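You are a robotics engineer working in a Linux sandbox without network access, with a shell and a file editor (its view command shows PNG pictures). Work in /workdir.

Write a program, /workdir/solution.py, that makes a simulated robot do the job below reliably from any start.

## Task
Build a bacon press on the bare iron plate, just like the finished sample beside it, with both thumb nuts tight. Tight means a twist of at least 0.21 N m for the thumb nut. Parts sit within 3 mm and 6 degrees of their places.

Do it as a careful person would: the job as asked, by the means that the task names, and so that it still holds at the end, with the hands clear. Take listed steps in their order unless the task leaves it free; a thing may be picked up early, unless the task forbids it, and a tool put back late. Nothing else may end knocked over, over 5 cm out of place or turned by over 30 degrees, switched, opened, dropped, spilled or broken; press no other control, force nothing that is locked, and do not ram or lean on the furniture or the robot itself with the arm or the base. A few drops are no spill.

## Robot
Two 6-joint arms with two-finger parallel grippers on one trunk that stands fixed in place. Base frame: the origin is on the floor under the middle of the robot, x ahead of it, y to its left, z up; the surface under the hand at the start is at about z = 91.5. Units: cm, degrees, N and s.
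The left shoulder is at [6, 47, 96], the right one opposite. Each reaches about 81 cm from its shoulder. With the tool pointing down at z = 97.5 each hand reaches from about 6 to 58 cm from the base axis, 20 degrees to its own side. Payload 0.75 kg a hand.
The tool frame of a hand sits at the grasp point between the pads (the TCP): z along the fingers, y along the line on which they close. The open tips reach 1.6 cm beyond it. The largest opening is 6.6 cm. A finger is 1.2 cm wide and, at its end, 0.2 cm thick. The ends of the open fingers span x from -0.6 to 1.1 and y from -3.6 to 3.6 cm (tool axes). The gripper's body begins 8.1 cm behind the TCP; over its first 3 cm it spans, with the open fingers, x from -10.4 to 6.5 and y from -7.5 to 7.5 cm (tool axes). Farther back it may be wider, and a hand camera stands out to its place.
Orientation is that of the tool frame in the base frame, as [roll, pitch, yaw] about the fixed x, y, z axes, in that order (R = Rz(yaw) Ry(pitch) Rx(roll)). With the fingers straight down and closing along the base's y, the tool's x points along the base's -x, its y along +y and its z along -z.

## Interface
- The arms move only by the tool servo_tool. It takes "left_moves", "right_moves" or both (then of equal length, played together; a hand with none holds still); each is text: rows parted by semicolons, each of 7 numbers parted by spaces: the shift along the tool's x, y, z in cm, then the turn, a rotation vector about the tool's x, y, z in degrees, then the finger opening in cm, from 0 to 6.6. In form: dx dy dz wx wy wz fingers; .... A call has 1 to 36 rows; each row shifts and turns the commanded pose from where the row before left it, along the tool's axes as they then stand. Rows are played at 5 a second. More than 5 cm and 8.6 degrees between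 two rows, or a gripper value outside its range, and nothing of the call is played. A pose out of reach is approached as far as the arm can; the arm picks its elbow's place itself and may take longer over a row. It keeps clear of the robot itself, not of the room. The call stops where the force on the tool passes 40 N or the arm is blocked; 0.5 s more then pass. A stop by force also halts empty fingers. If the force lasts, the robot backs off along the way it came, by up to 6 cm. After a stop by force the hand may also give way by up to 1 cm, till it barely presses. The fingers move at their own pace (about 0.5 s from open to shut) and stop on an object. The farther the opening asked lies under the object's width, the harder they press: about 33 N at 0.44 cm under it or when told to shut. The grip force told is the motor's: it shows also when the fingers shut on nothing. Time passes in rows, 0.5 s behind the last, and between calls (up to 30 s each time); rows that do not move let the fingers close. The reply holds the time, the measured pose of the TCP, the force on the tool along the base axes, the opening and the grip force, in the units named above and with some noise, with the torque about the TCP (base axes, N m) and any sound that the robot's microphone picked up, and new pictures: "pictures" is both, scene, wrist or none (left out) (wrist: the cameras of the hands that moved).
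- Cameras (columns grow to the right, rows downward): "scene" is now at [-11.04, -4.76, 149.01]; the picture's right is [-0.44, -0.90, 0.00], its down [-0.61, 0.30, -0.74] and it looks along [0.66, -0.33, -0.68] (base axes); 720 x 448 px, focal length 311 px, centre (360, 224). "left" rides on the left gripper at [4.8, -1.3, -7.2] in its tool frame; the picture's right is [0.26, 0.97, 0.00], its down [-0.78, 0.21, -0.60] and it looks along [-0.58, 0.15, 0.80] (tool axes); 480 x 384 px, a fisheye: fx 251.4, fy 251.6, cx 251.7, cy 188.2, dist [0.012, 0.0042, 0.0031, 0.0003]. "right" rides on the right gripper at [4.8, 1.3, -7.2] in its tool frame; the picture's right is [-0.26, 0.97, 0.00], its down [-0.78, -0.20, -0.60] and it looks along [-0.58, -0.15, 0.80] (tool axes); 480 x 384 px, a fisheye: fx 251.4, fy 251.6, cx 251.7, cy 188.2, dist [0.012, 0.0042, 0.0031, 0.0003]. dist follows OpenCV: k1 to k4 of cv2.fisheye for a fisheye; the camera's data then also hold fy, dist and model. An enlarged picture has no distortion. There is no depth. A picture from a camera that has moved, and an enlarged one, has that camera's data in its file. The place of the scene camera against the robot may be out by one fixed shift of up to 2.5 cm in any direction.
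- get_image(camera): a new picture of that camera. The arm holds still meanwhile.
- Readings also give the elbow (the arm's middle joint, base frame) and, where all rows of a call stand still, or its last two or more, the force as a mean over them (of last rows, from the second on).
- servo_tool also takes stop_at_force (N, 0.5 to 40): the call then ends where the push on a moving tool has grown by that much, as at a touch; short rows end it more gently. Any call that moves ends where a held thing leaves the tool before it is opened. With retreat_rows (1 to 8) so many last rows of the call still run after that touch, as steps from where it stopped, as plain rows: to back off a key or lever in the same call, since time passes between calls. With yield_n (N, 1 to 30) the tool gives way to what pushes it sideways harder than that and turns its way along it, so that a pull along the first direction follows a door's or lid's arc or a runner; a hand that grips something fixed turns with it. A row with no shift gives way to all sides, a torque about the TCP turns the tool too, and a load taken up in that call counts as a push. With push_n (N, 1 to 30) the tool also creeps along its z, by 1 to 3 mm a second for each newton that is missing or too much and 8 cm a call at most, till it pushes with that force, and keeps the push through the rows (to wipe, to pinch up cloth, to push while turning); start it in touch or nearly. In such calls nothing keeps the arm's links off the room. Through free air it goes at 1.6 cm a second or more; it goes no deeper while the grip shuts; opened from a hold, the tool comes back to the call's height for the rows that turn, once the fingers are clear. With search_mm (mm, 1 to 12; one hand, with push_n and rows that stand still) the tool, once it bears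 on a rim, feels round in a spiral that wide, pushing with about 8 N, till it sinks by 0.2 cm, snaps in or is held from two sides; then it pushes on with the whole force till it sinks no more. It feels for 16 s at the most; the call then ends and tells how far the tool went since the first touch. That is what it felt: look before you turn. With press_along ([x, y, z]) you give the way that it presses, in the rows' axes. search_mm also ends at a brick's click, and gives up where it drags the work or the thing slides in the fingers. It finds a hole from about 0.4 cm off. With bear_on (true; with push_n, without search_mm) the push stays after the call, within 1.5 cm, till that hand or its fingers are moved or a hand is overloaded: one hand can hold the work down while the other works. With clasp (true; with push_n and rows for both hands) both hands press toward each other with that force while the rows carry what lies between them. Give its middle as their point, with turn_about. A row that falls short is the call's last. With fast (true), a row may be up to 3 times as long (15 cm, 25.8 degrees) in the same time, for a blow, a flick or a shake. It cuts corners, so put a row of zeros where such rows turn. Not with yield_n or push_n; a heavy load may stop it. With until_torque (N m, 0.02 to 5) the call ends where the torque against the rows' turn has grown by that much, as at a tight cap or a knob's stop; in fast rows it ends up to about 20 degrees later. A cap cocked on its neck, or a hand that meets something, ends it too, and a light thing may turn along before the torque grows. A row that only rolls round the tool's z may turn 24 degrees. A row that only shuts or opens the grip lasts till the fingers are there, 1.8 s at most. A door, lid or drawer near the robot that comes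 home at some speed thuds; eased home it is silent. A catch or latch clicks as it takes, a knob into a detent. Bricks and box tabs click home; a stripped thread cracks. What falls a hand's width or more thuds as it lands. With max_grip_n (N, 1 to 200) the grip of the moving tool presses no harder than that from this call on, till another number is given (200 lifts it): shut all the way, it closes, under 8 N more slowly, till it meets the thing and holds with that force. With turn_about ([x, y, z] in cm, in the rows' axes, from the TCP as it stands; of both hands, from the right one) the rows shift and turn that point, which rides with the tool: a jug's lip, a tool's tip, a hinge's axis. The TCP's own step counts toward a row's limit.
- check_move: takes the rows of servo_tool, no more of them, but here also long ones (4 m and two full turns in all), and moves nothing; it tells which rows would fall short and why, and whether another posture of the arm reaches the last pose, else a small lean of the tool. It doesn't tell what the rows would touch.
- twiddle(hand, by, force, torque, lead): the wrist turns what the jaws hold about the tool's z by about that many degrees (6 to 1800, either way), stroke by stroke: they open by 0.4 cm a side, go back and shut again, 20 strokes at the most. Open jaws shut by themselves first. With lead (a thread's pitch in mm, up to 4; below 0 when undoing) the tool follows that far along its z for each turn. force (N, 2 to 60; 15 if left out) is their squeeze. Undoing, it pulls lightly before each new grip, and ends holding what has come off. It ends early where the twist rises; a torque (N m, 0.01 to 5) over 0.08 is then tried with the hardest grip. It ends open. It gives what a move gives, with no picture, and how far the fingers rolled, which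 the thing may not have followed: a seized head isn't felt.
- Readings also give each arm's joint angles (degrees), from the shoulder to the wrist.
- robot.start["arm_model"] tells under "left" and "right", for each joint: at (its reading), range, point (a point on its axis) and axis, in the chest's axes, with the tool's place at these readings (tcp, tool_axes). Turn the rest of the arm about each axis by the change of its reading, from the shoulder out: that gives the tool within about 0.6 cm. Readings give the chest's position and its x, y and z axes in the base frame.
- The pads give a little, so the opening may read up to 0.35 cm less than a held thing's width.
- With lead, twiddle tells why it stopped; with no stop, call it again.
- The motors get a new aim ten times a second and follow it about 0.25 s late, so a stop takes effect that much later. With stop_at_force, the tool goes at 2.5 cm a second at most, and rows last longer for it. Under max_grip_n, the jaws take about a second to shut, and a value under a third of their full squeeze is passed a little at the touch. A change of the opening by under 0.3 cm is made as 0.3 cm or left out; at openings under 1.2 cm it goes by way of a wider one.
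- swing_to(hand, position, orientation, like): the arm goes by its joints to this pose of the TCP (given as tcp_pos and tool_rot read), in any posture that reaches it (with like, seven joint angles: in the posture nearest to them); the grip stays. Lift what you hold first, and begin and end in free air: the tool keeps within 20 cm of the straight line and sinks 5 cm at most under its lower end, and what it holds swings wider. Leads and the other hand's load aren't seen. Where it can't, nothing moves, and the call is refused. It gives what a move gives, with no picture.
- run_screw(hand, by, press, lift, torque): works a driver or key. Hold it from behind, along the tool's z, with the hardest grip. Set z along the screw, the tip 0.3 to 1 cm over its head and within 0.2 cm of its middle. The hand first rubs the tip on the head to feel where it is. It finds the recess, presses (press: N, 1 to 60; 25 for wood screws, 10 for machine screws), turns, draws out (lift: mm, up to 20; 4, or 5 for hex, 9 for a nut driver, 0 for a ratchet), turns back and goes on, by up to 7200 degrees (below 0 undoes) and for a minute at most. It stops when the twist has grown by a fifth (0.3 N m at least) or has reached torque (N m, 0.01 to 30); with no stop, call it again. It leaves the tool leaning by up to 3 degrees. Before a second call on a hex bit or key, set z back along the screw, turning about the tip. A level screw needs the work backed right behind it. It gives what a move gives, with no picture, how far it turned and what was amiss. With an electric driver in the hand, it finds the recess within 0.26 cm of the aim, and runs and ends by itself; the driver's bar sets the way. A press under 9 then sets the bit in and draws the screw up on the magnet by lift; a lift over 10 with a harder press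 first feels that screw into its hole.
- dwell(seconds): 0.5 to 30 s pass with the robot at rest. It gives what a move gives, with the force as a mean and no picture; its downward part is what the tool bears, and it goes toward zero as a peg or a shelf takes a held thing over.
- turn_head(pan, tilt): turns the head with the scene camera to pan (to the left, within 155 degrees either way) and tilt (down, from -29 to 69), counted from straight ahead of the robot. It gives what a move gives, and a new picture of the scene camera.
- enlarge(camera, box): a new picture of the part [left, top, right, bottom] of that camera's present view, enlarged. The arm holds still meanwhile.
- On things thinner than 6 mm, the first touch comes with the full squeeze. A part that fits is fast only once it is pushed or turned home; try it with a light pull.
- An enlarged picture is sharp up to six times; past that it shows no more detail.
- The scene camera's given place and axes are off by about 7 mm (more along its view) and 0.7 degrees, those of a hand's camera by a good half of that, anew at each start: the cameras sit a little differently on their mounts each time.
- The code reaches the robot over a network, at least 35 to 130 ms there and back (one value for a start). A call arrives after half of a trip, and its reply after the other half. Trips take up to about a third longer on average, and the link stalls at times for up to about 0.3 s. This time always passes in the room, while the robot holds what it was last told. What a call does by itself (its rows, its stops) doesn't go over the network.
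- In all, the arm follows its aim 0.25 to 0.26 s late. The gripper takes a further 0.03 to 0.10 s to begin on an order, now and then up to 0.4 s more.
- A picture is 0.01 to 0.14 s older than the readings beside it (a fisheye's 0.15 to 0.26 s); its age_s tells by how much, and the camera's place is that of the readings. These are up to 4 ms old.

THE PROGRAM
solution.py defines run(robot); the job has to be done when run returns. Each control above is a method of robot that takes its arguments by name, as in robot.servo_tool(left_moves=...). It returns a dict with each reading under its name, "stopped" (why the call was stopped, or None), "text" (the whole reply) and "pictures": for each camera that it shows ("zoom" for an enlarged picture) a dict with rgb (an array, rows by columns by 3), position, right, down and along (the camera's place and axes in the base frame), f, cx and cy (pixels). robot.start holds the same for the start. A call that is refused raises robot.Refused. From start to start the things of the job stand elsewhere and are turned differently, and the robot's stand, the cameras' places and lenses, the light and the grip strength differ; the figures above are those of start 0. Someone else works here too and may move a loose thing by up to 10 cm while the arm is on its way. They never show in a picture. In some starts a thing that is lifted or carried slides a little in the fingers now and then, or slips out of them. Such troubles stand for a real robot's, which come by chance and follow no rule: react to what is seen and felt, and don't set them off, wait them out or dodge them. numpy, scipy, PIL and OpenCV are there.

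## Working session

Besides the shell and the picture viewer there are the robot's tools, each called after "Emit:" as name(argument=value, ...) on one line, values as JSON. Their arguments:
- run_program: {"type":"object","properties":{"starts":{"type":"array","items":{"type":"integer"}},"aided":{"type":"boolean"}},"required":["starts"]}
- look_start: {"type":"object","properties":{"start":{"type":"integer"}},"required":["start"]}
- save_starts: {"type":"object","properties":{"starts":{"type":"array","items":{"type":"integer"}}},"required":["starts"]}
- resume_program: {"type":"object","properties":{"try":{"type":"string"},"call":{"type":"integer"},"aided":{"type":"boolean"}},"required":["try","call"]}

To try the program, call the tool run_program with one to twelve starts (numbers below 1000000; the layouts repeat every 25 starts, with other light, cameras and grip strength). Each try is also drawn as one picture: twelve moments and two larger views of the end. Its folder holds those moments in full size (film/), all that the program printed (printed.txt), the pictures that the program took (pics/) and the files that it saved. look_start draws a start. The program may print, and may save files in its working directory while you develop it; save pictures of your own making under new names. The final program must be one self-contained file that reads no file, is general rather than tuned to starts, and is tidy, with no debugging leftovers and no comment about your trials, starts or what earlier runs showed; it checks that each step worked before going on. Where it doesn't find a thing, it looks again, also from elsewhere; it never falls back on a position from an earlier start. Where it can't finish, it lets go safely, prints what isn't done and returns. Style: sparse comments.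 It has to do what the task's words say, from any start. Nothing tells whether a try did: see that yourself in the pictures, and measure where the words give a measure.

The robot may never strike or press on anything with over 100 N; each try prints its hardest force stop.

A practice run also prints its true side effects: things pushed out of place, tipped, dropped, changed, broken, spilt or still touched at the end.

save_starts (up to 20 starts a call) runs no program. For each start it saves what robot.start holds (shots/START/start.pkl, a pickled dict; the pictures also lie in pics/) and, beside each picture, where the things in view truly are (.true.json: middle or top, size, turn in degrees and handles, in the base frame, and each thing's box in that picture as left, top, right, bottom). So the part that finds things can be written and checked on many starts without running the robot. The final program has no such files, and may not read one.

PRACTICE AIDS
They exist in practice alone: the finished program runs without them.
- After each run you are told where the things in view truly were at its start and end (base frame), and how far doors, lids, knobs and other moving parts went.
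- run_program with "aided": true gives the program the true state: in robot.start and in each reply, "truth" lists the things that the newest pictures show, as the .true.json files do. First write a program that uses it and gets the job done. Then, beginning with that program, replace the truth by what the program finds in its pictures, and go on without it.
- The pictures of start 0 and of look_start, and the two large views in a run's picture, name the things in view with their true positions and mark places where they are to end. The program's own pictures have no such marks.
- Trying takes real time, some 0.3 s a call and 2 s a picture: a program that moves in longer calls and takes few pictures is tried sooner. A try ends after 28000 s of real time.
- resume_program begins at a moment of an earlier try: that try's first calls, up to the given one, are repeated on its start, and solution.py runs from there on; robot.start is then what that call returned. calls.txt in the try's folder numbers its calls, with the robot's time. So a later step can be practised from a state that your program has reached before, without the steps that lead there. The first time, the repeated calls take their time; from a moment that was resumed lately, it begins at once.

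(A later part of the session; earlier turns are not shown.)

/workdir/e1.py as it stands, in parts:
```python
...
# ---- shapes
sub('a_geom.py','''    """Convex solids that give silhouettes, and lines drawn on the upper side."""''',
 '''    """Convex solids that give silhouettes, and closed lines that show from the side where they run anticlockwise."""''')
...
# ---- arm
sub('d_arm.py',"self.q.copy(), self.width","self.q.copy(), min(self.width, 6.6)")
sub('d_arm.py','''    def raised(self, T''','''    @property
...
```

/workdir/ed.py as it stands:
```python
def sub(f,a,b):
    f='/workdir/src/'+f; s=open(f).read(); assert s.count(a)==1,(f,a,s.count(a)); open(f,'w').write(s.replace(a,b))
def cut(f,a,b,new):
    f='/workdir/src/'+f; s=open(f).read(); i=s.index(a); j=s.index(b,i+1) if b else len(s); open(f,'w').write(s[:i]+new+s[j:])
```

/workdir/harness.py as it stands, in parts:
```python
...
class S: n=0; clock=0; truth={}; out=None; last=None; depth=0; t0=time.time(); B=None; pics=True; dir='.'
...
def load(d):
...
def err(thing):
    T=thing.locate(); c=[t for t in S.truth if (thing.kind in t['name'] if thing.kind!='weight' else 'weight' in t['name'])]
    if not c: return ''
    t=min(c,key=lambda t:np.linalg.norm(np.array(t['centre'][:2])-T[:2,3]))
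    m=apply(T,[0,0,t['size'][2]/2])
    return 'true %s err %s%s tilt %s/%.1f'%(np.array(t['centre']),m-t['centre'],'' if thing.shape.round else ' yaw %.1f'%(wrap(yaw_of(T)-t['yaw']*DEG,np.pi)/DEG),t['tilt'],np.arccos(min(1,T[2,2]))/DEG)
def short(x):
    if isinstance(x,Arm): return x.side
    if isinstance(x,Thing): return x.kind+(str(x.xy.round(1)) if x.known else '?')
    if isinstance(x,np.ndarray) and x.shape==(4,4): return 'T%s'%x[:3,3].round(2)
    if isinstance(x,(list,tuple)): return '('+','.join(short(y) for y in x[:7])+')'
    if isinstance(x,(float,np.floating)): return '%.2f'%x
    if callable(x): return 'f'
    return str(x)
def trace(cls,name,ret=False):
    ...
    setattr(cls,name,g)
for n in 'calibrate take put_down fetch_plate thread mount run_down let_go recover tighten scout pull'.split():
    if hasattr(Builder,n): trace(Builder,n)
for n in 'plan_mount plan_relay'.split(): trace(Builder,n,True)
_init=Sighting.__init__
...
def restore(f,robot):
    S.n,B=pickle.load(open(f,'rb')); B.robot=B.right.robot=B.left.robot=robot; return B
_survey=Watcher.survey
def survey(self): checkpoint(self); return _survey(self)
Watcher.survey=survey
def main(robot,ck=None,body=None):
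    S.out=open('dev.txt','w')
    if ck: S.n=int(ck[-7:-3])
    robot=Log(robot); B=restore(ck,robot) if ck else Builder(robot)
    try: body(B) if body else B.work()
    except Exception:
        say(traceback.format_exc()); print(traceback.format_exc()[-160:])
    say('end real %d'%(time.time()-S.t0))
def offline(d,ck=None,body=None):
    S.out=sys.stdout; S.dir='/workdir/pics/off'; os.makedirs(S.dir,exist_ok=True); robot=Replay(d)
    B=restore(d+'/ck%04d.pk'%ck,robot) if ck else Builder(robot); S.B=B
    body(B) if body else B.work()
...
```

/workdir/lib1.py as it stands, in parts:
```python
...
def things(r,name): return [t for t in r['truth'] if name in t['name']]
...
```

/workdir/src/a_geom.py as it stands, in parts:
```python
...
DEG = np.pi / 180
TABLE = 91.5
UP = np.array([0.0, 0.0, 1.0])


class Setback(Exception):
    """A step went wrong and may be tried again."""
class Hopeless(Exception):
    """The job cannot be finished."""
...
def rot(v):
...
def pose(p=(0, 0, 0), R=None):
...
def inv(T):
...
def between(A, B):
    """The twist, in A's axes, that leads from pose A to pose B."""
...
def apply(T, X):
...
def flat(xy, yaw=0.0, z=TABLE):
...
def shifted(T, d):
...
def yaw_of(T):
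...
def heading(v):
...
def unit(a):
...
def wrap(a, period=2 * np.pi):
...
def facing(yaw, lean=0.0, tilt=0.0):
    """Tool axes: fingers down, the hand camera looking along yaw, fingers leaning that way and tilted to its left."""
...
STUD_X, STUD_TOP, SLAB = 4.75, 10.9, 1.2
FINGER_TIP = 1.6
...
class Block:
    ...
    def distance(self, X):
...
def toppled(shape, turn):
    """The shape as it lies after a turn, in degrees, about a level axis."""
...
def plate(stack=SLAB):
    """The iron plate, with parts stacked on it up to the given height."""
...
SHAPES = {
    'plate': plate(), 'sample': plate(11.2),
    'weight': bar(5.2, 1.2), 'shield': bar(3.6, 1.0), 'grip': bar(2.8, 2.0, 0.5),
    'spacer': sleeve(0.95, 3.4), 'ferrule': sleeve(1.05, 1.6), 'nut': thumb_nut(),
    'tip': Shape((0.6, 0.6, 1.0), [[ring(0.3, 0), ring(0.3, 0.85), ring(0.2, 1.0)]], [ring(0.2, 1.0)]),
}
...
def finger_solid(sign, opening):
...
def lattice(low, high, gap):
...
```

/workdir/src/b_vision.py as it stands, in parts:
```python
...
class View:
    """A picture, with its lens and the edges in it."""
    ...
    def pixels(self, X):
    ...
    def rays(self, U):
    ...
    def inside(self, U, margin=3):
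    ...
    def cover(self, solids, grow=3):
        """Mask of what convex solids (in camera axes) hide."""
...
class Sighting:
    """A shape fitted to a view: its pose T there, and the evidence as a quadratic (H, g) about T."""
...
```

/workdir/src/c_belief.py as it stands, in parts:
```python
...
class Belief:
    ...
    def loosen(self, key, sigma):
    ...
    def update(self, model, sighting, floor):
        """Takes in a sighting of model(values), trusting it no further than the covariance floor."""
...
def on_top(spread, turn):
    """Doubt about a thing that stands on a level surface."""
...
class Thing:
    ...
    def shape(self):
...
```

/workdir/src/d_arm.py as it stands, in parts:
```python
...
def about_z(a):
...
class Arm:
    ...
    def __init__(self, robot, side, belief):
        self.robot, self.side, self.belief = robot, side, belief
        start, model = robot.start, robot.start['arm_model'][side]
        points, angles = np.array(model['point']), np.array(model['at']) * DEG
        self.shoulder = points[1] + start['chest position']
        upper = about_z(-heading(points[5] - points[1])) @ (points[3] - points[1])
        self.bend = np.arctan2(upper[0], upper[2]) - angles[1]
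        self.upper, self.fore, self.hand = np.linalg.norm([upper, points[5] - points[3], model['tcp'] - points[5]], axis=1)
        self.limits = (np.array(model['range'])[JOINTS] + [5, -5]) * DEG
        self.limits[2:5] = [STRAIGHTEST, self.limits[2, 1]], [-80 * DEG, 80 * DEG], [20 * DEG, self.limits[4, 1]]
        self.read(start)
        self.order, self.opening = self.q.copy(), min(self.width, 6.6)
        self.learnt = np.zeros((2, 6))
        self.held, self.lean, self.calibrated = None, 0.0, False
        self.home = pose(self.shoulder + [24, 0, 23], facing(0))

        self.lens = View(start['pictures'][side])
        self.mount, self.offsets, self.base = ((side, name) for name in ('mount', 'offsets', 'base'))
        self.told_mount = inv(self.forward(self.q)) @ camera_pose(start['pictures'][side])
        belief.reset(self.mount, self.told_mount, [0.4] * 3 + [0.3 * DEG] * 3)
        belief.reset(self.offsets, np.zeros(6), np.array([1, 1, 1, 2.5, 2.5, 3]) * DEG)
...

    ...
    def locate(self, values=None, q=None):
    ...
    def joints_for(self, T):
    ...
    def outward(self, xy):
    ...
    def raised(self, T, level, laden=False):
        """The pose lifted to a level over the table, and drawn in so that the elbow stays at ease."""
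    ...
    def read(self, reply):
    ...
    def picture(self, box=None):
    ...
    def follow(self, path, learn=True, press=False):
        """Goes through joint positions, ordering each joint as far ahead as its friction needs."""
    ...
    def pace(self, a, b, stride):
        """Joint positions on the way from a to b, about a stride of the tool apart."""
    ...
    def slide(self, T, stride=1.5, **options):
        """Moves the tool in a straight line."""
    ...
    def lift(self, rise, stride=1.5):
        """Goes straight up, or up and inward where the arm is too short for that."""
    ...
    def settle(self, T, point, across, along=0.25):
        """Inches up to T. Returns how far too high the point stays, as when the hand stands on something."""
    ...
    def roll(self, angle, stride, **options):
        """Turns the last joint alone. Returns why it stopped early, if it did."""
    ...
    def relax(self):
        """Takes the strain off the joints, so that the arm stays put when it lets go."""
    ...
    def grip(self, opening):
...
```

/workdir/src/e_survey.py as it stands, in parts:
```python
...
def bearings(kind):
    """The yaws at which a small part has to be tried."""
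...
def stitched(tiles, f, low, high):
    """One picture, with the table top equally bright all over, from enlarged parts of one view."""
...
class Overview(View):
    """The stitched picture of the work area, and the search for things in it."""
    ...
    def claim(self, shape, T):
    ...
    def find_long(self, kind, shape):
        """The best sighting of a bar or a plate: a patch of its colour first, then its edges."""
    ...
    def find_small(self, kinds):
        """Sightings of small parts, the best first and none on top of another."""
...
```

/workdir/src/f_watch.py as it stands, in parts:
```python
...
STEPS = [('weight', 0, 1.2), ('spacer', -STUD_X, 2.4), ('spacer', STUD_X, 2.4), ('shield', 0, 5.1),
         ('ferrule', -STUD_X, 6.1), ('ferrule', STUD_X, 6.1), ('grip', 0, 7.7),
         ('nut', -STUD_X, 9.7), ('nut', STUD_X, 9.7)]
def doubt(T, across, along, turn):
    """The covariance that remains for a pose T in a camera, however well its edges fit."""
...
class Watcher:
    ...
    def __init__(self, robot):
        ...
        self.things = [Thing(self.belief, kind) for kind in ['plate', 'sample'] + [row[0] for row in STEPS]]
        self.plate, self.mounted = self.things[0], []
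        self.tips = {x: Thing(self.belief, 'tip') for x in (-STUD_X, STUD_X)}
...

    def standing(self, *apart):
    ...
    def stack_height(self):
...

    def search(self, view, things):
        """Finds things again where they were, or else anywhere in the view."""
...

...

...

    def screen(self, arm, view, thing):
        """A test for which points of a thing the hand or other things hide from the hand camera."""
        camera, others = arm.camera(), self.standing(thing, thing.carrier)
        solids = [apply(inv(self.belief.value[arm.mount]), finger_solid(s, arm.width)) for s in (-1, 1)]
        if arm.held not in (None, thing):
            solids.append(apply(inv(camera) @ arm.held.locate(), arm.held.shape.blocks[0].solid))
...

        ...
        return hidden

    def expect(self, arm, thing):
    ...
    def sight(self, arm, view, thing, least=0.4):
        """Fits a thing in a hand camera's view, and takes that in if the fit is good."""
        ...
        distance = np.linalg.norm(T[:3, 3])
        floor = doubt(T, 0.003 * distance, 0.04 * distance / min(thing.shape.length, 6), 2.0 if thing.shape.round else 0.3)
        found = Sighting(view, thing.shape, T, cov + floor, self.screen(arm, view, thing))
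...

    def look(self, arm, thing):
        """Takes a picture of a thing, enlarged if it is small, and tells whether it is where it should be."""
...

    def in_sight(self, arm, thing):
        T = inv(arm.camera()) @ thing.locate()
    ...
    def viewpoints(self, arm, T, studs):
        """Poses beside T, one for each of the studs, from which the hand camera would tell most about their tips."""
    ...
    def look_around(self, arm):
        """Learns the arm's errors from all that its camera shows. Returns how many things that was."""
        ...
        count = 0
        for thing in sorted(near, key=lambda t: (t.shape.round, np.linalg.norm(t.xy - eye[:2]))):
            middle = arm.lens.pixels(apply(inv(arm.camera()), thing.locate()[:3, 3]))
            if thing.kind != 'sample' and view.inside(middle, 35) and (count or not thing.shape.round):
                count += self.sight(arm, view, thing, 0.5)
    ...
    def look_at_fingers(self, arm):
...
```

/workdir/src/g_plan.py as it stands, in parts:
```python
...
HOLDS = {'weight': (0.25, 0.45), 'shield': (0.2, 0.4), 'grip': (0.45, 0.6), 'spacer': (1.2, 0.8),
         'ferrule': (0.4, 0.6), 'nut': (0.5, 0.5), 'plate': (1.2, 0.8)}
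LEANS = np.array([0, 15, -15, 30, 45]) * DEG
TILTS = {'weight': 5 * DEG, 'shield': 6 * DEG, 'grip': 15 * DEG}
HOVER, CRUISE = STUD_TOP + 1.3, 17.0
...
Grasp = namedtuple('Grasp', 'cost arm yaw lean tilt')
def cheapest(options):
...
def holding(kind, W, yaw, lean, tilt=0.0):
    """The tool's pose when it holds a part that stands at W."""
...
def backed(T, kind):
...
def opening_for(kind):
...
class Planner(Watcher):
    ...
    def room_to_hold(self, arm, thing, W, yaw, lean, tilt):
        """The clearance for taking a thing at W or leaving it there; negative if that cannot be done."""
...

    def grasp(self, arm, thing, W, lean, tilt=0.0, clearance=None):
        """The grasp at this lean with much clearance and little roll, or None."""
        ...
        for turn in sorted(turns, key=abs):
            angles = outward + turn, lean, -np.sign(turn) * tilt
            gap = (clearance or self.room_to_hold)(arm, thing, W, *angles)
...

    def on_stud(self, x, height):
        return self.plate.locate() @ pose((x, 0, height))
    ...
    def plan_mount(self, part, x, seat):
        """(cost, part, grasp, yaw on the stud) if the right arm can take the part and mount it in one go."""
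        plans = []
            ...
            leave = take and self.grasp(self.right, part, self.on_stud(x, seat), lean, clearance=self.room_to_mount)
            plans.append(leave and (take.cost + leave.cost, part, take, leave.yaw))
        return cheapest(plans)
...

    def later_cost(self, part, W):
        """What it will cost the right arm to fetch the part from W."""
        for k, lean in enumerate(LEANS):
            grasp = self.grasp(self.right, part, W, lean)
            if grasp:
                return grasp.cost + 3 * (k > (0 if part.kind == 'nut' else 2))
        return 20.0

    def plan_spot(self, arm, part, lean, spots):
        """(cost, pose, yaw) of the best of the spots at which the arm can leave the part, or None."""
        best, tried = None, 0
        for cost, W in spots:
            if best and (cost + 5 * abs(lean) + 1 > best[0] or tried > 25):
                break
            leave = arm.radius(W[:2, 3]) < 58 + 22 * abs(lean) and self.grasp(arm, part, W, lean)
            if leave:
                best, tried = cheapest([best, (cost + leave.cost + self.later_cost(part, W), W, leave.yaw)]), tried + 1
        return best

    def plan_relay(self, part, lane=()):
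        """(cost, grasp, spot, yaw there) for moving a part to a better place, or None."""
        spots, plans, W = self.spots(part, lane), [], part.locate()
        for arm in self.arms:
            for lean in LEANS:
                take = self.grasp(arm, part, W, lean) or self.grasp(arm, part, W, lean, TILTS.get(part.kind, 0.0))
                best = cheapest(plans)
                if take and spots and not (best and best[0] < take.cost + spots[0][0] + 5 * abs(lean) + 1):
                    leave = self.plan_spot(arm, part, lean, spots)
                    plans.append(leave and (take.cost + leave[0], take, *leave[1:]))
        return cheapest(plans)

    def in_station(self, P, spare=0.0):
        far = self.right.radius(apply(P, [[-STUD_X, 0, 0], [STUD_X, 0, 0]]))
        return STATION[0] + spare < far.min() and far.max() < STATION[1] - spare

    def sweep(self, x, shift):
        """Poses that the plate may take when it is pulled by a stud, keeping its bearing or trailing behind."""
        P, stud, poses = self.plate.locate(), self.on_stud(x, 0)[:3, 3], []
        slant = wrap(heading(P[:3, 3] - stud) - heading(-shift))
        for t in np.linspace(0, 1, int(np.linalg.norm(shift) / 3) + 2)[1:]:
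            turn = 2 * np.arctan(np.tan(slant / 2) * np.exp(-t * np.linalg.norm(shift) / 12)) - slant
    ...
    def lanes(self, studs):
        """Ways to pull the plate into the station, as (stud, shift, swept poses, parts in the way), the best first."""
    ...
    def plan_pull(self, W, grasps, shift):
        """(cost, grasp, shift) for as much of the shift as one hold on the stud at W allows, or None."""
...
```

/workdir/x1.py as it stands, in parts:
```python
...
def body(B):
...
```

```bash
cd /workdir; cat > e2.py <<'E'
from ed import *
f='f_watch.py'
cut(f,'    def search(','    def screen(','''    def scan(self, arm, thing):
        """Searches a hand camera's whole view for a thing."""
        tile, eye = arm.picture((90, 50, 410, 306)), arm.camera()[:3, 3]
        corners = View(tile).rays([(0, 0), tile['rgb'].shape[1::-1]])[:, :2]
        view = Overview(stitched([tile], 15 * (eye[2] - TABLE), *corners), arm.camera)
        view.unclaimed &= ~view.cover(self.finger_solids(arm), 5)
        for other in self.standing():
            view.claim(other.shape, other.locate())
        self.search(view, [thing])

    def search(self, view, things):
        """Finds things again where they were, or else anywhere in the view."""
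        shapes, missing = {**SHAPES, 'plate': plate(self.stack_height())}, list(things)

        def accept(thing, found):
            thing.kind = found.kind
            thing.put(found.place, on_top(10, 30))
            self.belief.update(lambda values: inv(view.camera(values)) @ thing.locate(values), found,
                               doubt(found.T, 0.15, 1.0, 1.0))
            view.claim(shapes[thing.kind], thing.locate())
            missing.remove(thing)

        for thing in sorted((t for t in things if t.known), key=lambda t: t.xy[0]):
            found = view.fit(thing.kind, shapes[thing.kind], thing.locate(), on_top(0.4, 2))
            if found.merit > 0.38:
                accept(thing, found)
        for thing in [t for t in missing if not t.shape.small]:
            found = max((view.find_long(kind, shapes[kind]) for kind in thing.kinds), key=lambda fit: fit.merit)
            if thing.known and found.place[:3, 0] @ thing.locate()[:3, 0] < 0:
                found = view.fit(found.kind, shapes[found.kind], found.place @ HALF_TURN, on_top(0.4, 2))
            if found.merit > 0.38:
                accept(thing, found)
        for _ in range(2):
            kinds = sorted({kind for thing in missing if thing.shape.small for kind in thing.kinds})
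            for found in view.find_small(kinds) if kinds else []:
                alike = [thing for thing in missing if found.kind in thing.kinds]
                if alike:
                    accept(min(alike, key=lambda t: np.linalg.norm(t.xy - found.place[:2, 3]) if t.known else 0), found)

    def lose(self, thing):
        thing.known, thing.doubtful, thing.carrier = False, True, None
        self.mounted = [part for part in self.mounted if part is not thing]

    def finger_solids(self, arm):
        return [apply(inv(self.belief.value[arm.mount]), finger_solid(sign, arm.width)) for sign in (-1, 1)]

''')
sub(f,"        solids = [apply(inv(self.belief.value[arm.mount]), finger_solid(s, arm.width)) for s in (-1, 1)]\n","        solids = self.finger_solids(arm)\n")
sub(f,"2.0 if thing.shape.round else 0.3","2.0 if thing.shape.small else 0.3")
cut(f,'    def look(','    def in_sight(','''    def picture_of(self, arm, thing):
        """The hand camera's view, enlarged round the thing if that is small."""
        if not thing.shape.small:
            return View(arm.picture())
        _, T, cov = self.expect(arm, thing)
        U = arm.lens.pixels(apply(T, thing.shape.blocks[0].solid))
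        margin = 8 + 2.5 * arm.lens.f * np.sqrt(np.trace(cov[:3, :3])) / np.linalg.norm(T[:3, 3])
        half = np.clip(np.ptp(U, axis=0).max() / 2 + margin, 90 if thing.name == 'nut' else 50, 130)
        middle = np.clip(U.mean(0), half, arm.lens.size - half)
        return View(arm.picture(np.r_[middle - half, middle + half]))

    def look(self, arm, thing):
        """Takes a picture of a thing and tells whether it is where it should be."""
        return self.sight(arm, self.picture_of(arm, thing), thing)

    def identify(self, arm, part):
        """Sees which way up a part lies, and tells whether it is there at all."""
        view, camera, fits = self.picture_of(arm, part), arm.camera(), []
        hidden = self.screen(arm, view, part)
        for kind in part.kinds:
            for yaw in bearings(kind) if part.shape.small else [yaw_of(part.locate())]:
                T = inv(camera) @ flat(part.xy, yaw)
                cov = np.diag(on_top(0.8, 0 if SHAPES[kind].round else 12) ** 2) + doubt(T, 0.1, 0.3, 1.0)
                fits.append((kind, Sighting(view, SHAPES[kind], T, cov, hidden)))
        part.kind, found = max(fits, key=lambda fit: fit[1].score * min(1.0, fit[1].seen / 0.5))
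        W = camera @ found.T
        part.put(flat(W[:2, 3], yaw_of(W)), on_top(0.5, 4))
        return self.sight(arm, view, part)

''')
sub(f,"key=lambda t: (t.shape.round, np.linalg","key=lambda t: (t.shape.small, np.linalg")
sub(f,'''            if thing.kind != 'sample' and view.inside(middle, 35) and (count or not thing.shape.round):''',
 '''            usable = thing.kind != 'sample' and not thing.doubtful and (count or not thing.shape.small)
            if usable and view.inside(middle, 35):''')
sub('a_geom.py',"UP = np.array([0.0, 0.0, 1.0])\n","UP = np.array([0.0, 0.0, 1.0])\nHALF_TURN = np.diag([-1.0, -1.0, 1.0, 1.0])\n")

f='g_plan.py'
sub(f,"""'nut': (0.5, 0.5), 'plate': (1.2, 0.8)}
""","""'nut': (0.5, 0.5), 'plate': (1.2, 0.8),
         'lying spacer': (0.25, 0.5), 'lying ferrule': (0.3, 0.5), 'lying nut': (0.5, 0.55),
         'upturned nut': (0.2, 0.4), 'lying grip': (1.2, 0.6)}
# Turning a toppled part over: what it becomes, the hand's lean as it takes it, and its lean and tilt as it lets go.
RIGHTING = {'lying spacer': ('spacer', 50, -36, 0), 'lying ferrule': ('ferrule', 42, -28, 0),
            'lying nut': ('nut', 45, -30, 0), 'upturned nut': ('lying nut', 50, -38, 0), 'lying grip': ('grip', 0, 0, 44)}
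""")
sub(f,'''    def grasp(self''','''    def room_to_right(self, arm, part, W, yaw, lean, tilt):
        """The end that points away from the hand is turned down; of a nut, that has to be the collar."""
        wrong = part.kind == 'lying nut' and np.cos(yaw - yaw_of(W)) < 0
        return -1.0 if wrong else self.room_to_hold(arm, part, W, yaw, lean, tilt)

    def grasp(self''')
sub(f,"angles = outward + turn, lean, -np.sign(turn) * tilt","angles = outward + turn, lean, -tilt if turn > 0 else tilt")
sub(f,'''    def on_stud(''','''    def righting_grasp(self, arm, part, W):
        return self.grasp(arm, part, W, RIGHTING[part.kind][1] * DEG, clearance=self.room_to_right)

    def on_stud(''')
sub(f,'''"""(cost, part, grasp, yaw on the stud) if''','''"""(cost, part, grasp, grasp on the stud) if''')
sub(f,"part, take, leave.yaw))","part, take, leave))")
cut(f,'    def later_cost(','    def in_station(','''    def later_cost(self, part, W):
        """What it will cost the right arm to fetch the part from W."""
        if part.kind in RIGHTING:
            grasps = [self.righting_grasp(self.right, part, T) for T in (W, W @ HALF_TURN)]
            return max(grasp.cost if grasp else 20.0 for grasp in grasps)
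        for k, lean in enumerate(LEANS):
            grasp = self.grasp(self.right, part, W, lean)
            if grasp:
                return grasp.cost + 3 * (k > (0 if part.kind == 'nut' else 2))
        return 20.0

    def plan_spot(self, arm, part, spots, lean, tilt=0.0):
        """(cost, pose, grasp) of the best of the spots at which the arm can leave the part, or None."""
        best, tries = None, 200 if part.kind in RIGHTING else 25
        for cost, W in spots:
            if best and (cost + 5 * abs(lean) + 1 > best[0] or tries < 0):
                break
            leave = arm.radius(W[:2, 3]) < 58 + 22 * abs(lean) and self.grasp(arm, part, W, lean, tilt)
            if leave:
                best, tries = cheapest([best, (cost + leave.cost + self.later_cost(part, W), W, leave)]), tries - 1
        return best

    def plan_relay(self, part, lane):
        """(cost, grasp, spot, grasp there) for moving a part to a better place, or None."""
        spots, plans, W = self.spots(part, lane), [], part.locate()
        for arm in self.arms:
            for lean in LEANS:
                take = self.grasp(arm, part, W, lean) or self.grasp(arm, part, W, lean, TILTS.get(part.kind, 0.0))
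                best = cheapest(plans)
                if take and spots and not (best and best[0] < take.cost + spots[0][0] + 5 * abs(lean) + 1):
                    leave = self.plan_spot(arm, part, spots, lean)
                    plans.append(leave and (take.cost + leave[0], take, *leave[1:]))
        return cheapest(plans)

    def plan_righting(self, part, lane):
        """The same for turning a toppled part over on the way."""
        takes = [take for arm in self.arms for take in [self.righting_grasp(arm, part, part.locate())] if take]
        toppled_kind, (part.kind, _, lean, tilt) = part.kind, RIGHTING[part.kind]
        spots = self.spots(part, lane)
        leaves = [self.plan_spot(take.arm, part, spots, lean * DEG, tilt * DEG) for take in takes]
        part.kind = toppled_kind
        return cheapest(leave and (take.cost + leave[0], take, *leave[1:]) for take, leave in zip(takes, leaves))

''')
E
python3 e2.py
cat > src/h_build.py <<'E'


# ---------------------------------------------------------------- handling

IN_HAND = np.array([0.08, 0.08, 0.1, 1 * DEG, 1 * DEG, 1 * DEG])
SLIPPED = np.array([0.05, 0.05, 0.2, 2 * DEG, 2 * DEG, 0.5 * DEG])


class Handler(Planner):
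    """Moves the arms about, and takes, leaves and pulls things."""

    def travel(self, arm, goal):
        stops = [arm.q] + [arm.joints_for(T) for T in (arm.raised(arm.locate(), CRUISE), arm.raised(goal, CRUISE), goal)]
        stride = 2.5 if arm.laden else 4.0
        path = [arm.q] + [q for a, b in zip(stops, stops[1:]) for q in arm.pace(a, b, stride)]
        arm.follow(path[1:-1] + [path[-1] + (path[-2:][0] - path[-1]) * share for share in (0.4, 0.12, 0)])

    def go_home(self, but=None):
        for arm in self.arms:
            if arm is not but and np.linalg.norm((arm.locate() - arm.home)[:3, 3]) > 7:
                self.travel(arm, arm.home)

    def overlook(self, arm, xy, turn=0, lean=0):
        """Points the hand camera at a spot from high up, from a side that is turned so far against the shoulder's."""
        yaw, back = arm.outward(xy) + turn * DEG, np.clip(arm.radius(xy) - 20, 2, 13)
        T = arm.raised(pose((*xy - back * unit(yaw), TABLE), facing(yaw, lean * DEG)), CRUISE)
        self.travel(arm, pose(T[:3, 3], facing(heading(xy - T[:2, 3]), lean * DEG)))

    def calibrate(self, arm):
        """Measures the hand camera against the fingers, and the joints against the things on the table."""
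        marks = [thing for thing in self.standing(self.sample, self.plate) if not thing.shape.small] or [self.plate]
        if not marks[0].known:
            raise Setback('the head camera shows too little')
        nearest, seen, arm.opening = min(marks, key=lambda thing: arm.radius(thing.xy)), 0, 3.0
        second = self.plate if self.plate.known else nearest
        for thing, turn, lean in ((nearest, 0, 0), (second, 0, 15), (nearest, 65, 0), (nearest, -65, 0)):
            self.overlook(arm, thing.xy, turn, lean)
            arm.calibrated = arm.calibrated or self.look_at_fingers(arm)
            seen += bool(self.look_around(arm))
        arm.calibrated = arm.calibrated and seen > 1
        if not arm.calibrated:
            raise Setback('the %s hand camera shows too little' % arm.side)

    def ready(self, arm):
        """Whether a plan for the arm can go ahead; a first use is spent on calibration."""
        return arm.calibrated or self.calibrate(arm)

    def visit(self, xy, turn=0):
        """Brings the nearer hand's camera to bear on a spot. Returns that arm."""
        arm = min(self.arms, key=lambda arm: arm.radius(xy) + 15 * (arm is self.left))
        self.go_home(but=arm)
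        self.ready(arm)
        arm.opening = 6.6
        self.overlook(arm, xy, turn)
        self.look_around(arm)
        return arm

    def examine(self, part):
        """Has a close look at a part that may have toppled."""
        if not any(self.identify(self.visit(part.xy, turn), part) for turn in (0, 60, -60)):
            self.lose(part)
            raise Setback('the %s cannot be made out' % part.name)
        part.doubtful = False

    def scout(self, thing):
        """Looks for a missing thing with the hand cameras: behind the tall things first, then all over the table."""
        views = [(tall.xy, turn) for tall in (self.plate, self.sample) if tall.known for turn in (-75, 75)]
        for xy, turn in views + [(xy, 0) for xy in lattice(WORK_LOW + 12, WORK_HIGH - 14, 27)]:
            self.scan(self.visit(xy, turn), thing)
            if thing.known:
                break

    def require(self, arm, thing):
        """Looks at a thing, once more with wider doubt if need be, and gives it up as moved if it is not there."""
        if self.look(arm, thing):
            return
        self.belief.loosen(thing, on_top(0.5, 3))
        self.belief.loosen(arm.offsets, np.full(6, 0.3 * DEG))
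        if not self.look(arm, thing):
            if thing is not self.plate:
                self.lose(thing)
            raise Setback('the %s is not where it was' % thing.name)

    def close_on(self, thing, place, grasp):
        """Brings the fingers round a thing, whose grasped spot is place(), and shuts them."""
        _, arm, yaw, lean, tilt = grasp

        def aim():
            along = yaw + wrap(yaw_of(place()) - yaw, np.pi)
            return holding(thing.kind, place(), yaw if thing.shape.round or thing is self.plate else along, lean, tilt)

        arm.opening = opening_for(thing.kind)
        self.travel(arm, backed(aim(), thing.kind))
        for _ in range(3):
            self.require(arm, thing)
            off = between(arm.locate(), backed(aim(), thing.kind))
            if np.linalg.norm(off[:2]) < 0.6 and np.linalg.norm(off[3:]) < 3 * DEG:
                break
            arm.slide(backed(aim(), thing.kind))
        arm.slide(aim() @ pose((0, 0, -0.9)))
        self.look(arm, thing)
        slack = 0.5 if thing is self.plate else 0.2
        if arm.settle(aim(), (0, 0, 1), 0.7 * slack, slack) > slack + 0.45:
            raise Setback('the fingers do not get down to the %s' % thing.name)
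        self.shut(arm, thing)

    def shut(self, arm, thing):
        arm.grip(0.0)
        if abs(arm.width + 0.1 - (0.6 if thing is self.plate else thing.shape.width)) > 0.4:
            raise Setback('the fingers missed the %s' % thing.name)

    def take(self, part, grasp):
        part.doubtful = True
        self.close_on(part, part.locate, grasp)
        arm, T, W = grasp.arm, grasp.arm.locate(), part.locate()
        held = inv(T) @ flat(part.xy, heading(np.cross(T[:3, 1], UP)), W[2, 3]) @ pose(R=rot([grasp.tilt, 0, 0]))
        held[1, 3] = 0
        if (T @ held)[:3, 0] @ W[:3, 0] < 0:
            held = held @ HALF_TURN
        part.put(held, IN_HAND * (4 if grasp.tilt else 1), arm)
        arm.held, arm.origin = part, (W, grasp)
        self.load_changed(arm, part)
        arm.lift(3.0, 1.0)
        self.check_held(arm)
        part.doubtful = False

    def load_changed(self, arm, part):
        if part.kind == 'weight':
            self.belief.loosen(arm.offsets, np.array([0, 0.4, 0.4, 0.2, 0.4, 0]) * DEG)

    def see_held(self, arm):
        """Measures how the part now sits between the fingers. Returns whether it could."""
        for sigma in (SLIPPED, 4 * SLIPPED):
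            self.belief.loosen(arm.held, sigma)
            if arm.holds and self.look(arm, arm.held):
                return True
        return False

    def check_held(self, arm):
        if not self.see_held(arm):
            raise Setback('the %s has slipped' % arm.held.name)

    def setting(self, part, W, yaw):
        """The tool's pose that puts the held part at W, with the hand turned near yaw."""
        tool = inv(self.belief.value[part])
        turn = wrap(yaw - heading(-(W @ tool)[:3, 0]))
        return W @ pose(R=about_z(turn if part.shape.round else np.pi * np.round(turn / np.pi))) @ tool

    def let_go(self, arm, T, sigma, carrier=None):
        part, arm.held = arm.held, None
        part.put(T, sigma, carrier)
        arm.grip(opening_for(part.kind))
        self.load_changed(arm, part)

    def put_down(self, W, grasp, righting=False):
        """Leaves the held part on the table: the same way up as it was, or else turned over."""
        arm, part = grasp.arm, grasp.arm.held

        def aim(gap):
            R = facing(grasp.yaw, grasp.lean, grasp.tilt) if righting else self.setting(part, W, grasp.yaw)[:3, :3]
            X = apply(pose(R=R) @ self.belief.value[part], np.vstack(part.shape.solids + part.shape.lines))
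            return pose(np.r_[W[:2, 3] - (X.min(0) + X.max(0))[:2] / 2, TABLE + gap - X[:, 2].min()], R)

        self.travel(arm, arm.raised(aim(0), 5.0))
        if not self.see_held(arm) and not arm.holds:
            raise Setback('the %s has slipped' % part.name)
        arm.slide(aim(0.5), 1.0)
        arm.slide(aim(-0.15), 0.3, learn=False)
        self.let_go(arm, flat(W[:2, 3], grasp.yaw if righting else yaw_of(part.locate())), on_top(0.4, 3))
        arm.slide(backed(arm.locate(), part.kind))
        if righting:
            part.kind, part.doubtful = RIGHTING[part.kind][0], True
        else:
            self.require(arm, part)

    def relay(self, part, lane=()):
        """Moves a part to a better place, turning it over if it has toppled. Returns whether there was a way."""
        righting = part.kind in RIGHTING and self.plan_righting(part, lane)
        plan = righting or self.plan_relay(part, lane)
        if plan and self.ready(plan[1].arm):
            self.take(part, plan[1])
            self.put_down(*plan[2:], bool(righting))
        return bool(plan)

    def set_aside(self, arm):
        plan = self.plan_spot(arm, arm.held, self.spots(arm.held, ()), arm.origin[1].lean)
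        self.put_down(*plan[1:] if plan else arm.origin)

    def pull(self, x, grasp, shift):
        self.close_on(self.plate, lambda: self.on_stud(x, self.stack_height()), grasp)
        arm, T = grasp.arm, grasp.arm.locate()
        arm.slide(shifted(T, shift), 0.8, learn=False)
        self.plate.put(shifted(self.plate.locate(), (arm.locate() - T)[:3, 3] * [1, 1, 0]), on_top(1, 15))
        arm.grip(opening_for('plate'))
        arm.slide(backed(arm.locate(), 'plate'))

    def fetch_plate(self):
        """One step toward having the plate where the right hand can work on it: clear its way, or pull it."""
        studs = {x: self.on_stud(x, self.stack_height()) for x in (-STUD_X, STUD_X)}
        grasps = {x: [grasp for arm in self.arms for lean in LEANS for grasp in [self.grasp(arm, self.plate, W, lean)] if grasp]
                  for x, W in studs.items()}
        stuck = set()
        for x, shift, lane, blocking in self.lanes([x for x in studs if grasps[x]]):
            for part in [] if stuck.issuperset(blocking) else sorted(blocking, key=lambda part: self.right.radius(part.xy)):
                if part not in stuck and self.relay(part, lane):
                    return
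                stuck.add(part)
            plan = not blocking and self.plan_pull(studs[x], grasps[x], shift)
            if plan:
                return self.ready(plan[1].arm) and self.pull(x, *plan[1:])
        raise Setback('there is no way to bring the plate within reach')

    def recover(self):
        """Frees the hands after a setback, keeping hold of what they still carry."""
        for arm in self.arms:
            if arm.held and not arm.holds:
                self.lose(arm.held)
                arm.held = None
            if not arm.held and not arm.opening:
                arm.grip(min(6.6, arm.width + 1.6))
            if arm.locate()[2, 3] < TABLE + HOVER + 2:
                arm.lift(TABLE + HOVER + 3 - arm.locate()[2, 3])
E
cat > src/i_build.py <<'E'


# ---------------------------------------------------------------- building

TIGHT, FIRM = 0.33, 0.26  # N m: a twist that is enough when felt once, and one that is enough when it lasts


class Builder(Handler):
    """Stacks the parts on the studs and tightens the nuts."""

    def __init__(self, robot):
        super().__init__(robot)
        self.tight, self.sought, self.setbacks, self.troubled = [], [], 0, False

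    @staticmethod
    def level(part):
        """The height of a part's underside over the table, at its higher hole."""
        return apply(part.locate(), np.outer([-1, 1], [STUD_X * (not part.shape.round), 0, 0]))[:, 2].max() - TABLE

    def take_aim(self, part, x, yaw, move):
        """Measures the held part, the plate and the tips of the studs from the side, and ends above them."""
        arm, studs = self.right, [x] if part.shape.round else [-STUD_X, STUD_X]
        for i, T in enumerate(self.viewpoints(arm, self.setting(part, self.on_stud(x, HOVER), yaw), studs)):
            (arm.slide if i else move)(T)
            if not i:
                self.check_held(arm)
            (self.look if i else self.require)(arm, self.plate)
            for tip in (self.tips[stud] for stud in studs):
                if self.in_sight(arm, tip):
                    self.look(arm, tip)
        arm.slide(self.setting(part, self.on_stud(x, HOVER), yaw))
        self.look(arm, self.plate)

    def hop(self, part, W, yaw, level, count, nudge):
        """Tries to get the held part down past a level where its holes may catch. Later tries are set off from W."""
        arm, radius = self.right, (nudge + 0.007 * count) * bool(count)
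        W = flat(W[:2, 3] + radius * unit(2.4 * count), yaw_of(W) + 0.6 * DEG * np.sin(4 * count))

        def aim(height):
            return self.setting(part, shifted(W, (level + height) * UP), yaw)

        arm.slide(aim(0.8), 0.5)
        arm.settle(aim(0.4), self.belief.value[part][:3, 3], 0.05)
        arm.slide(aim(-0.3), 0.25, learn=False)
        arm.slide(shifted(arm.locate(), (aim(-0.95) - arm.locate())[2, 3] * UP), 0.25, learn=False, press=True)
        self.check_held(arm)
        return self.level(part) < level - 0.4

    def thread(self, part, x, yaw):
        """Brings the held part's holes over the tips of the studs."""
        arm, tips = self.right, STUD_TOP - 0.7 * (part.kind == 'shield')
        self.take_aim(part, x, yaw, partial(self.travel, arm))
        for count in range(13):
            if count % 4 == 1:
                arm.lift(HOVER - self.level(part))
                self.take_aim(part, x, yaw, arm.slide)
            if self.hop(part, self.on_stud(x, 0), yaw, tips, count, 0.11):
                return
        raise Setback('the %s does not go on the stud' % part.name)

    def lower(self, part, seat, yaw):
        """Lets the held part down its studs in stages, easing it past any place where it catches."""
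        arm = self.right
        for _ in range(14):
            W, goal = flat(part.xy, yaw_of(part.locate())), max(seat + 0.1, self.level(part) - 1.3)
            arm.slide(self.setting(part, shifted(W, goal * UP), yaw), 0.5, learn=False)
            last = goal < seat + 0.3
            if last or self.level(part) > goal + 0.5:
                self.see_held(arm)
            level = self.level(part)
            if not arm.holds or last and level < seat + 0.7:
                return
            if level > goal + 0.5 and not any(self.hop(part, W, yaw, level, count, 0.05) for count in range(1, 13)):
                break
        raise Setback('the %s sticks on the stud' % part.name)

    def mount(self, part, x, seat, grasp):
        self.thread(part, x, grasp.yaw)
        if part.kind == 'nut':
            self.right.held = None
            part.put(pose((x, 0, seat)), IN_HAND * [1, 1, 3, 1, 1, 1], self.plate)
            self.mounted.append(part)
            return self.run_down(part, seat)
        self.lower(part, seat, grasp.yaw)
        self.let_go(self.right, pose((x, 0, seat)), IN_HAND, self.plate)
        if self.inspect(part) > seat + 0.5:
            self.take(part, grasp)
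            raise Setback('the %s does not lie on its seat' % part.name)
        self.mounted.append(part)

    def inspect(self, part):
        """Draws the open hand back from a part on the studs. Returns the level at which it is seen."""
        arm = self.right
        arm.lift(3.0)
        self.belief.loosen(part, [0, 0, 0.25, 0, 0, 0])
        seen = self.look(arm, part)
        arm.lift(max(0.5, TABLE + HOVER + 1.6 - arm.locate()[2, 3]))
        if not seen:
            self.belief.loosen(part, [0, 0, 0.5, 0, 0, 0])
            self.look(arm, part)
        return self.level(part)

    def tighten(self, idle):
        """Turns the held nut on in small steps. Returns the twists that were felt, less the wrist's own friction."""
        arm, twists = self.right, []
        while arm.order[5] < arm.limits[5, 1] and len(twists) < 20 and max(twists, default=0) < TIGHT:
            arm.roll(arm.order[5] + (6 if twists and twists[-1] < FIRM else 3) * DEG, 3 * DEG)
            twists.append(arm.twist - idle)
            if len(twists) > 2 and twists[-1] < 0.06:
                break
        return twists

    def run_down(self, nut, seat):
        """Turns the nut that the fingers hold, stroke by stroke, until it is tight."""
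        arm, (start, end) = self.right, self.right.limits[5]
        height, idle, twists = TABLE + seat + 0.6 + FINGER_TIP, [0.05], [0.0]
        for stroke in range(14):
            stopped = arm.roll(end, 16 * DEG, until_torque=0.12)
            if stopped:
                twists += self.tighten(np.median(idle))
            else:
                idle.append(arm.twist)
            if stopped or not stroke:
                arm.relax()
            arm.grip(opening_for('nut'))
            if max(twists) >= TIGHT or np.sum(np.array(twists) > FIRM) > 7:
                self.belief.loosen(self.plate, on_top(0.2, 1.5))
                if self.inspect(nut) > seat + 0.4:
                    raise Setback('the nut binds above its seat')
                return self.tight.append(nut)
            arm.roll(start, 23 * DEG)
            if abs(height - arm.locate()[2, 3]) > 0.15:
                arm.settle(shifted(arm.locate(), (height - arm.locate()[2, 3]) * UP), (0, 0, 1), 0.15, 0.15)
            self.shut(arm, nut)
        raise Setback('the nut does not get tight')

    def find_on_stud(self, part):
        """Sees whether a lost part sits on the stud that it was meant for."""
        name, x, seat = STEPS[len(self.mounted)]
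        for turn in (-50, 50) if part.name == name and self.plate.known else ():
            arm = self.visit(self.on_stud(x, 0)[:2, 3] + 5 * unit(self.right.outward(self.plate.xy)), turn)
            part.kind = name
            part.put(pose((x, 0, seat)), IN_HAND * [1, 1, 3, 1, 1, 1], self.plate)
            if self.sight(arm, self.picture_of(arm, part), part, 0.5):
                part.doubtful = False
                return self.mounted.append(part)
            self.lose(part)

    def seek(self, thing):
        if self.sought.count(thing) > 2:
            raise Hopeless('the %s is nowhere to be seen' % thing.name)
        self.sought.append(thing)
        if thing.doubtful:
            self.find_on_stud(thing)
        if not thing.known:
            self.scout(thing)

    def add_part(self):
        """Mounts the next part, or first brings it, or something that hems it in, to a better place."""
        name, x, seat = STEPS[len(self.mounted)]
        loose = self.standing(self.plate, self.sample, *self.mounted)
        parts = [part for part in loose if part.name == name]
        if not parts:
            return self.seek(next(thing for thing in self.things if thing.name == name and not thing.known))
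        plan = cheapest(self.plan_mount(part, x, seat) for part in parts if part.kind == name)
        if plan:
            _, part, take, leave = plan
            self.take(part, take)
            return self.mount(part, x, seat, leave)
        gaps = {other: min(other.distance(apply(part.locate(), part.shape.foot)).min() for part in parts) for other in loose}
        if not any(self.relay(part) for part in sorted(loose, key=gaps.get) if gaps[part] < 6):
            raise Setback('no %s can be reached' % name)

    def advance(self):
        """Does the next thing that is due."""
        for arm in self.arms:
            if arm.held:
                return self.set_aside(arm)
        if not self.right.calibrated:
            return self.calibrate(self.right)
        for thing in self.things:
            if not thing.known and (thing is self.plate or thing not in self.sought):
                return self.seek(thing)
            if thing.known and thing.doubtful:
                return self.examine(thing)
        for nut, (name, _, seat) in zip(self.mounted, STEPS):
            if name == 'nut' and nut not in self.tight:
                self.belief.loosen(nut, [0, 0, 0.3, 0, 0, 0])
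                self.close_on(nut, nut.locate, Grasp(0, self.right, self.right.outward(nut.xy), 0.0, 0.0))
                return self.run_down(nut, seat)
        return self.add_part() if self.in_station(self.plate.locate()) else self.fetch_plate()

    def empty_hands(self):
        for arm in self.arms:
            if arm.held:
                self.set_aside(arm)

    def attempt(self, *actions):
        """Does the actions in turn, and tells whether that went without a setback."""
        try:
            for action in (self.recover,) * self.troubled + actions:
                action()
            self.troubled = False
        except (Setback, self.robot.Refused) as setback:
            print('Setback: %s.' % setback)
            self.setbacks, self.troubled = self.setbacks + 1, True
        return not self.troubled

    def work(self):
        for _ in range(90):
            if len(self.tight) == 2:
                return
            if self.setbacks > 14:
                break
            self.attempt(self.go_home, self.survey, self.advance)
        raise Hopeless('too much has gone wrong')

    def finish(self):
        any(self.attempt(self.empty_hands, self.go_home) for _ in range(4))
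        if len(self.tight) == 2:
            print('The press is built and both nuts are tight.')
        else:
            missing = ', '.join(name for name, _, _ in STEPS[len(self.mounted):]) or 'none'
            print('Not done. Parts not mounted: %s. Nuts not tight: %d.' % (missing, 2 - len(self.tight)))


def run(robot):
    builder = Builder(robot)
    try:
        builder.work()
    except Hopeless as reason:
        print('Giving up: %s.' % reason)
    finally:
        builder.finish()
E
python3 - <<'E'
import sys; sys.path.insert(0,'/workdir')
from ed import *
sub('d_arm.py',"self.held, self.lean, self.calibrated = None, 0.0, False","self.held, self.origin, self.calibrated = None, None, False")
sub('f_watch.py',"self.plate, self.mounted = self.things[0], []","self.plate, self.sample, self.mounted = *self.things[:2], []")
s=open('/workdir/harness.py').read()
s=s.replace("'calibrate take put_down fetch_plate thread mount run_down let_go recover tighten scout pull'","'calibrate take put_down fetch_plate thread mount run_down let_go recover scout pull lower examine find_on_stud'")
s=s.replace("'plan_mount plan_relay'","'plan_mount plan_relay plan_righting hop inspect identify tighten'")
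s=s.replace("(thing.kind in t['name'] if thing.kind!='weight' else 'weight' in t['name'])","thing.name in t['name']")
s=s.replace("""    try: body(B) if body else B.work()
    except Exception:""","""    try:
        if body: body(B)
        else:
            try: B.work()
            except Hopeless as e: dev.print('Giving up: %s'%e)
            B.finish()
    except Exception:""")
s=s.replace("""    S.n,B=pickle.load(open(f,'rb')); B.robot=B.right.robot=B.left.robot=robot; return B""",
"""    S.n,B=pickle.load(open(f,'rb')); B.robot=B.right.robot=B.left.robot=robot
    if not hasattr(B,'sought'):
        B.sought,B.setbacks,B.troubled,B.sample=[],0,False,B.things[1]
        for t in B.things+list(B.tips.values()): t.name=t.kind; t.doubtful=not t.known; t.__dict__.pop('shape',None)
    B.troubled=False
    return B""")
s=s.replace("return x.kind+(str","return x.kind+(str")
open('/workdir/harness.py','w').write(s)
E
python3 -c "import harness"; grep -n "slipped" runs/016_start{3,16,17}/dev.txt; ls runs/016_start3/ck* | head -12 | tr '\n' ' '; ls runs/016_start16/ck04[6-9]* runs/016_start16/ck05[0-2]*
```

```text
runs/016_start3/ck0002.pk runs/016_start3/ck0016.pk runs/016_start3/ck0025.pk runs/016_start3/ck0040.pk runs/016_start3/ck0060.pk runs/016_start3/ck0076.pk runs/016_start3/ck0098.pk runs/016_start3/ck0112.pk runs/016_start3/ck0126.pk runs/016_start16/ck0472.pk
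runs/016_start16/ck0487.pk
runs/016_start16/ck0491.pk
runs/016_start16/ck0495.pkls: cannot access 'runs/016_start16/ck05[0-2]*': No such file or directory
```

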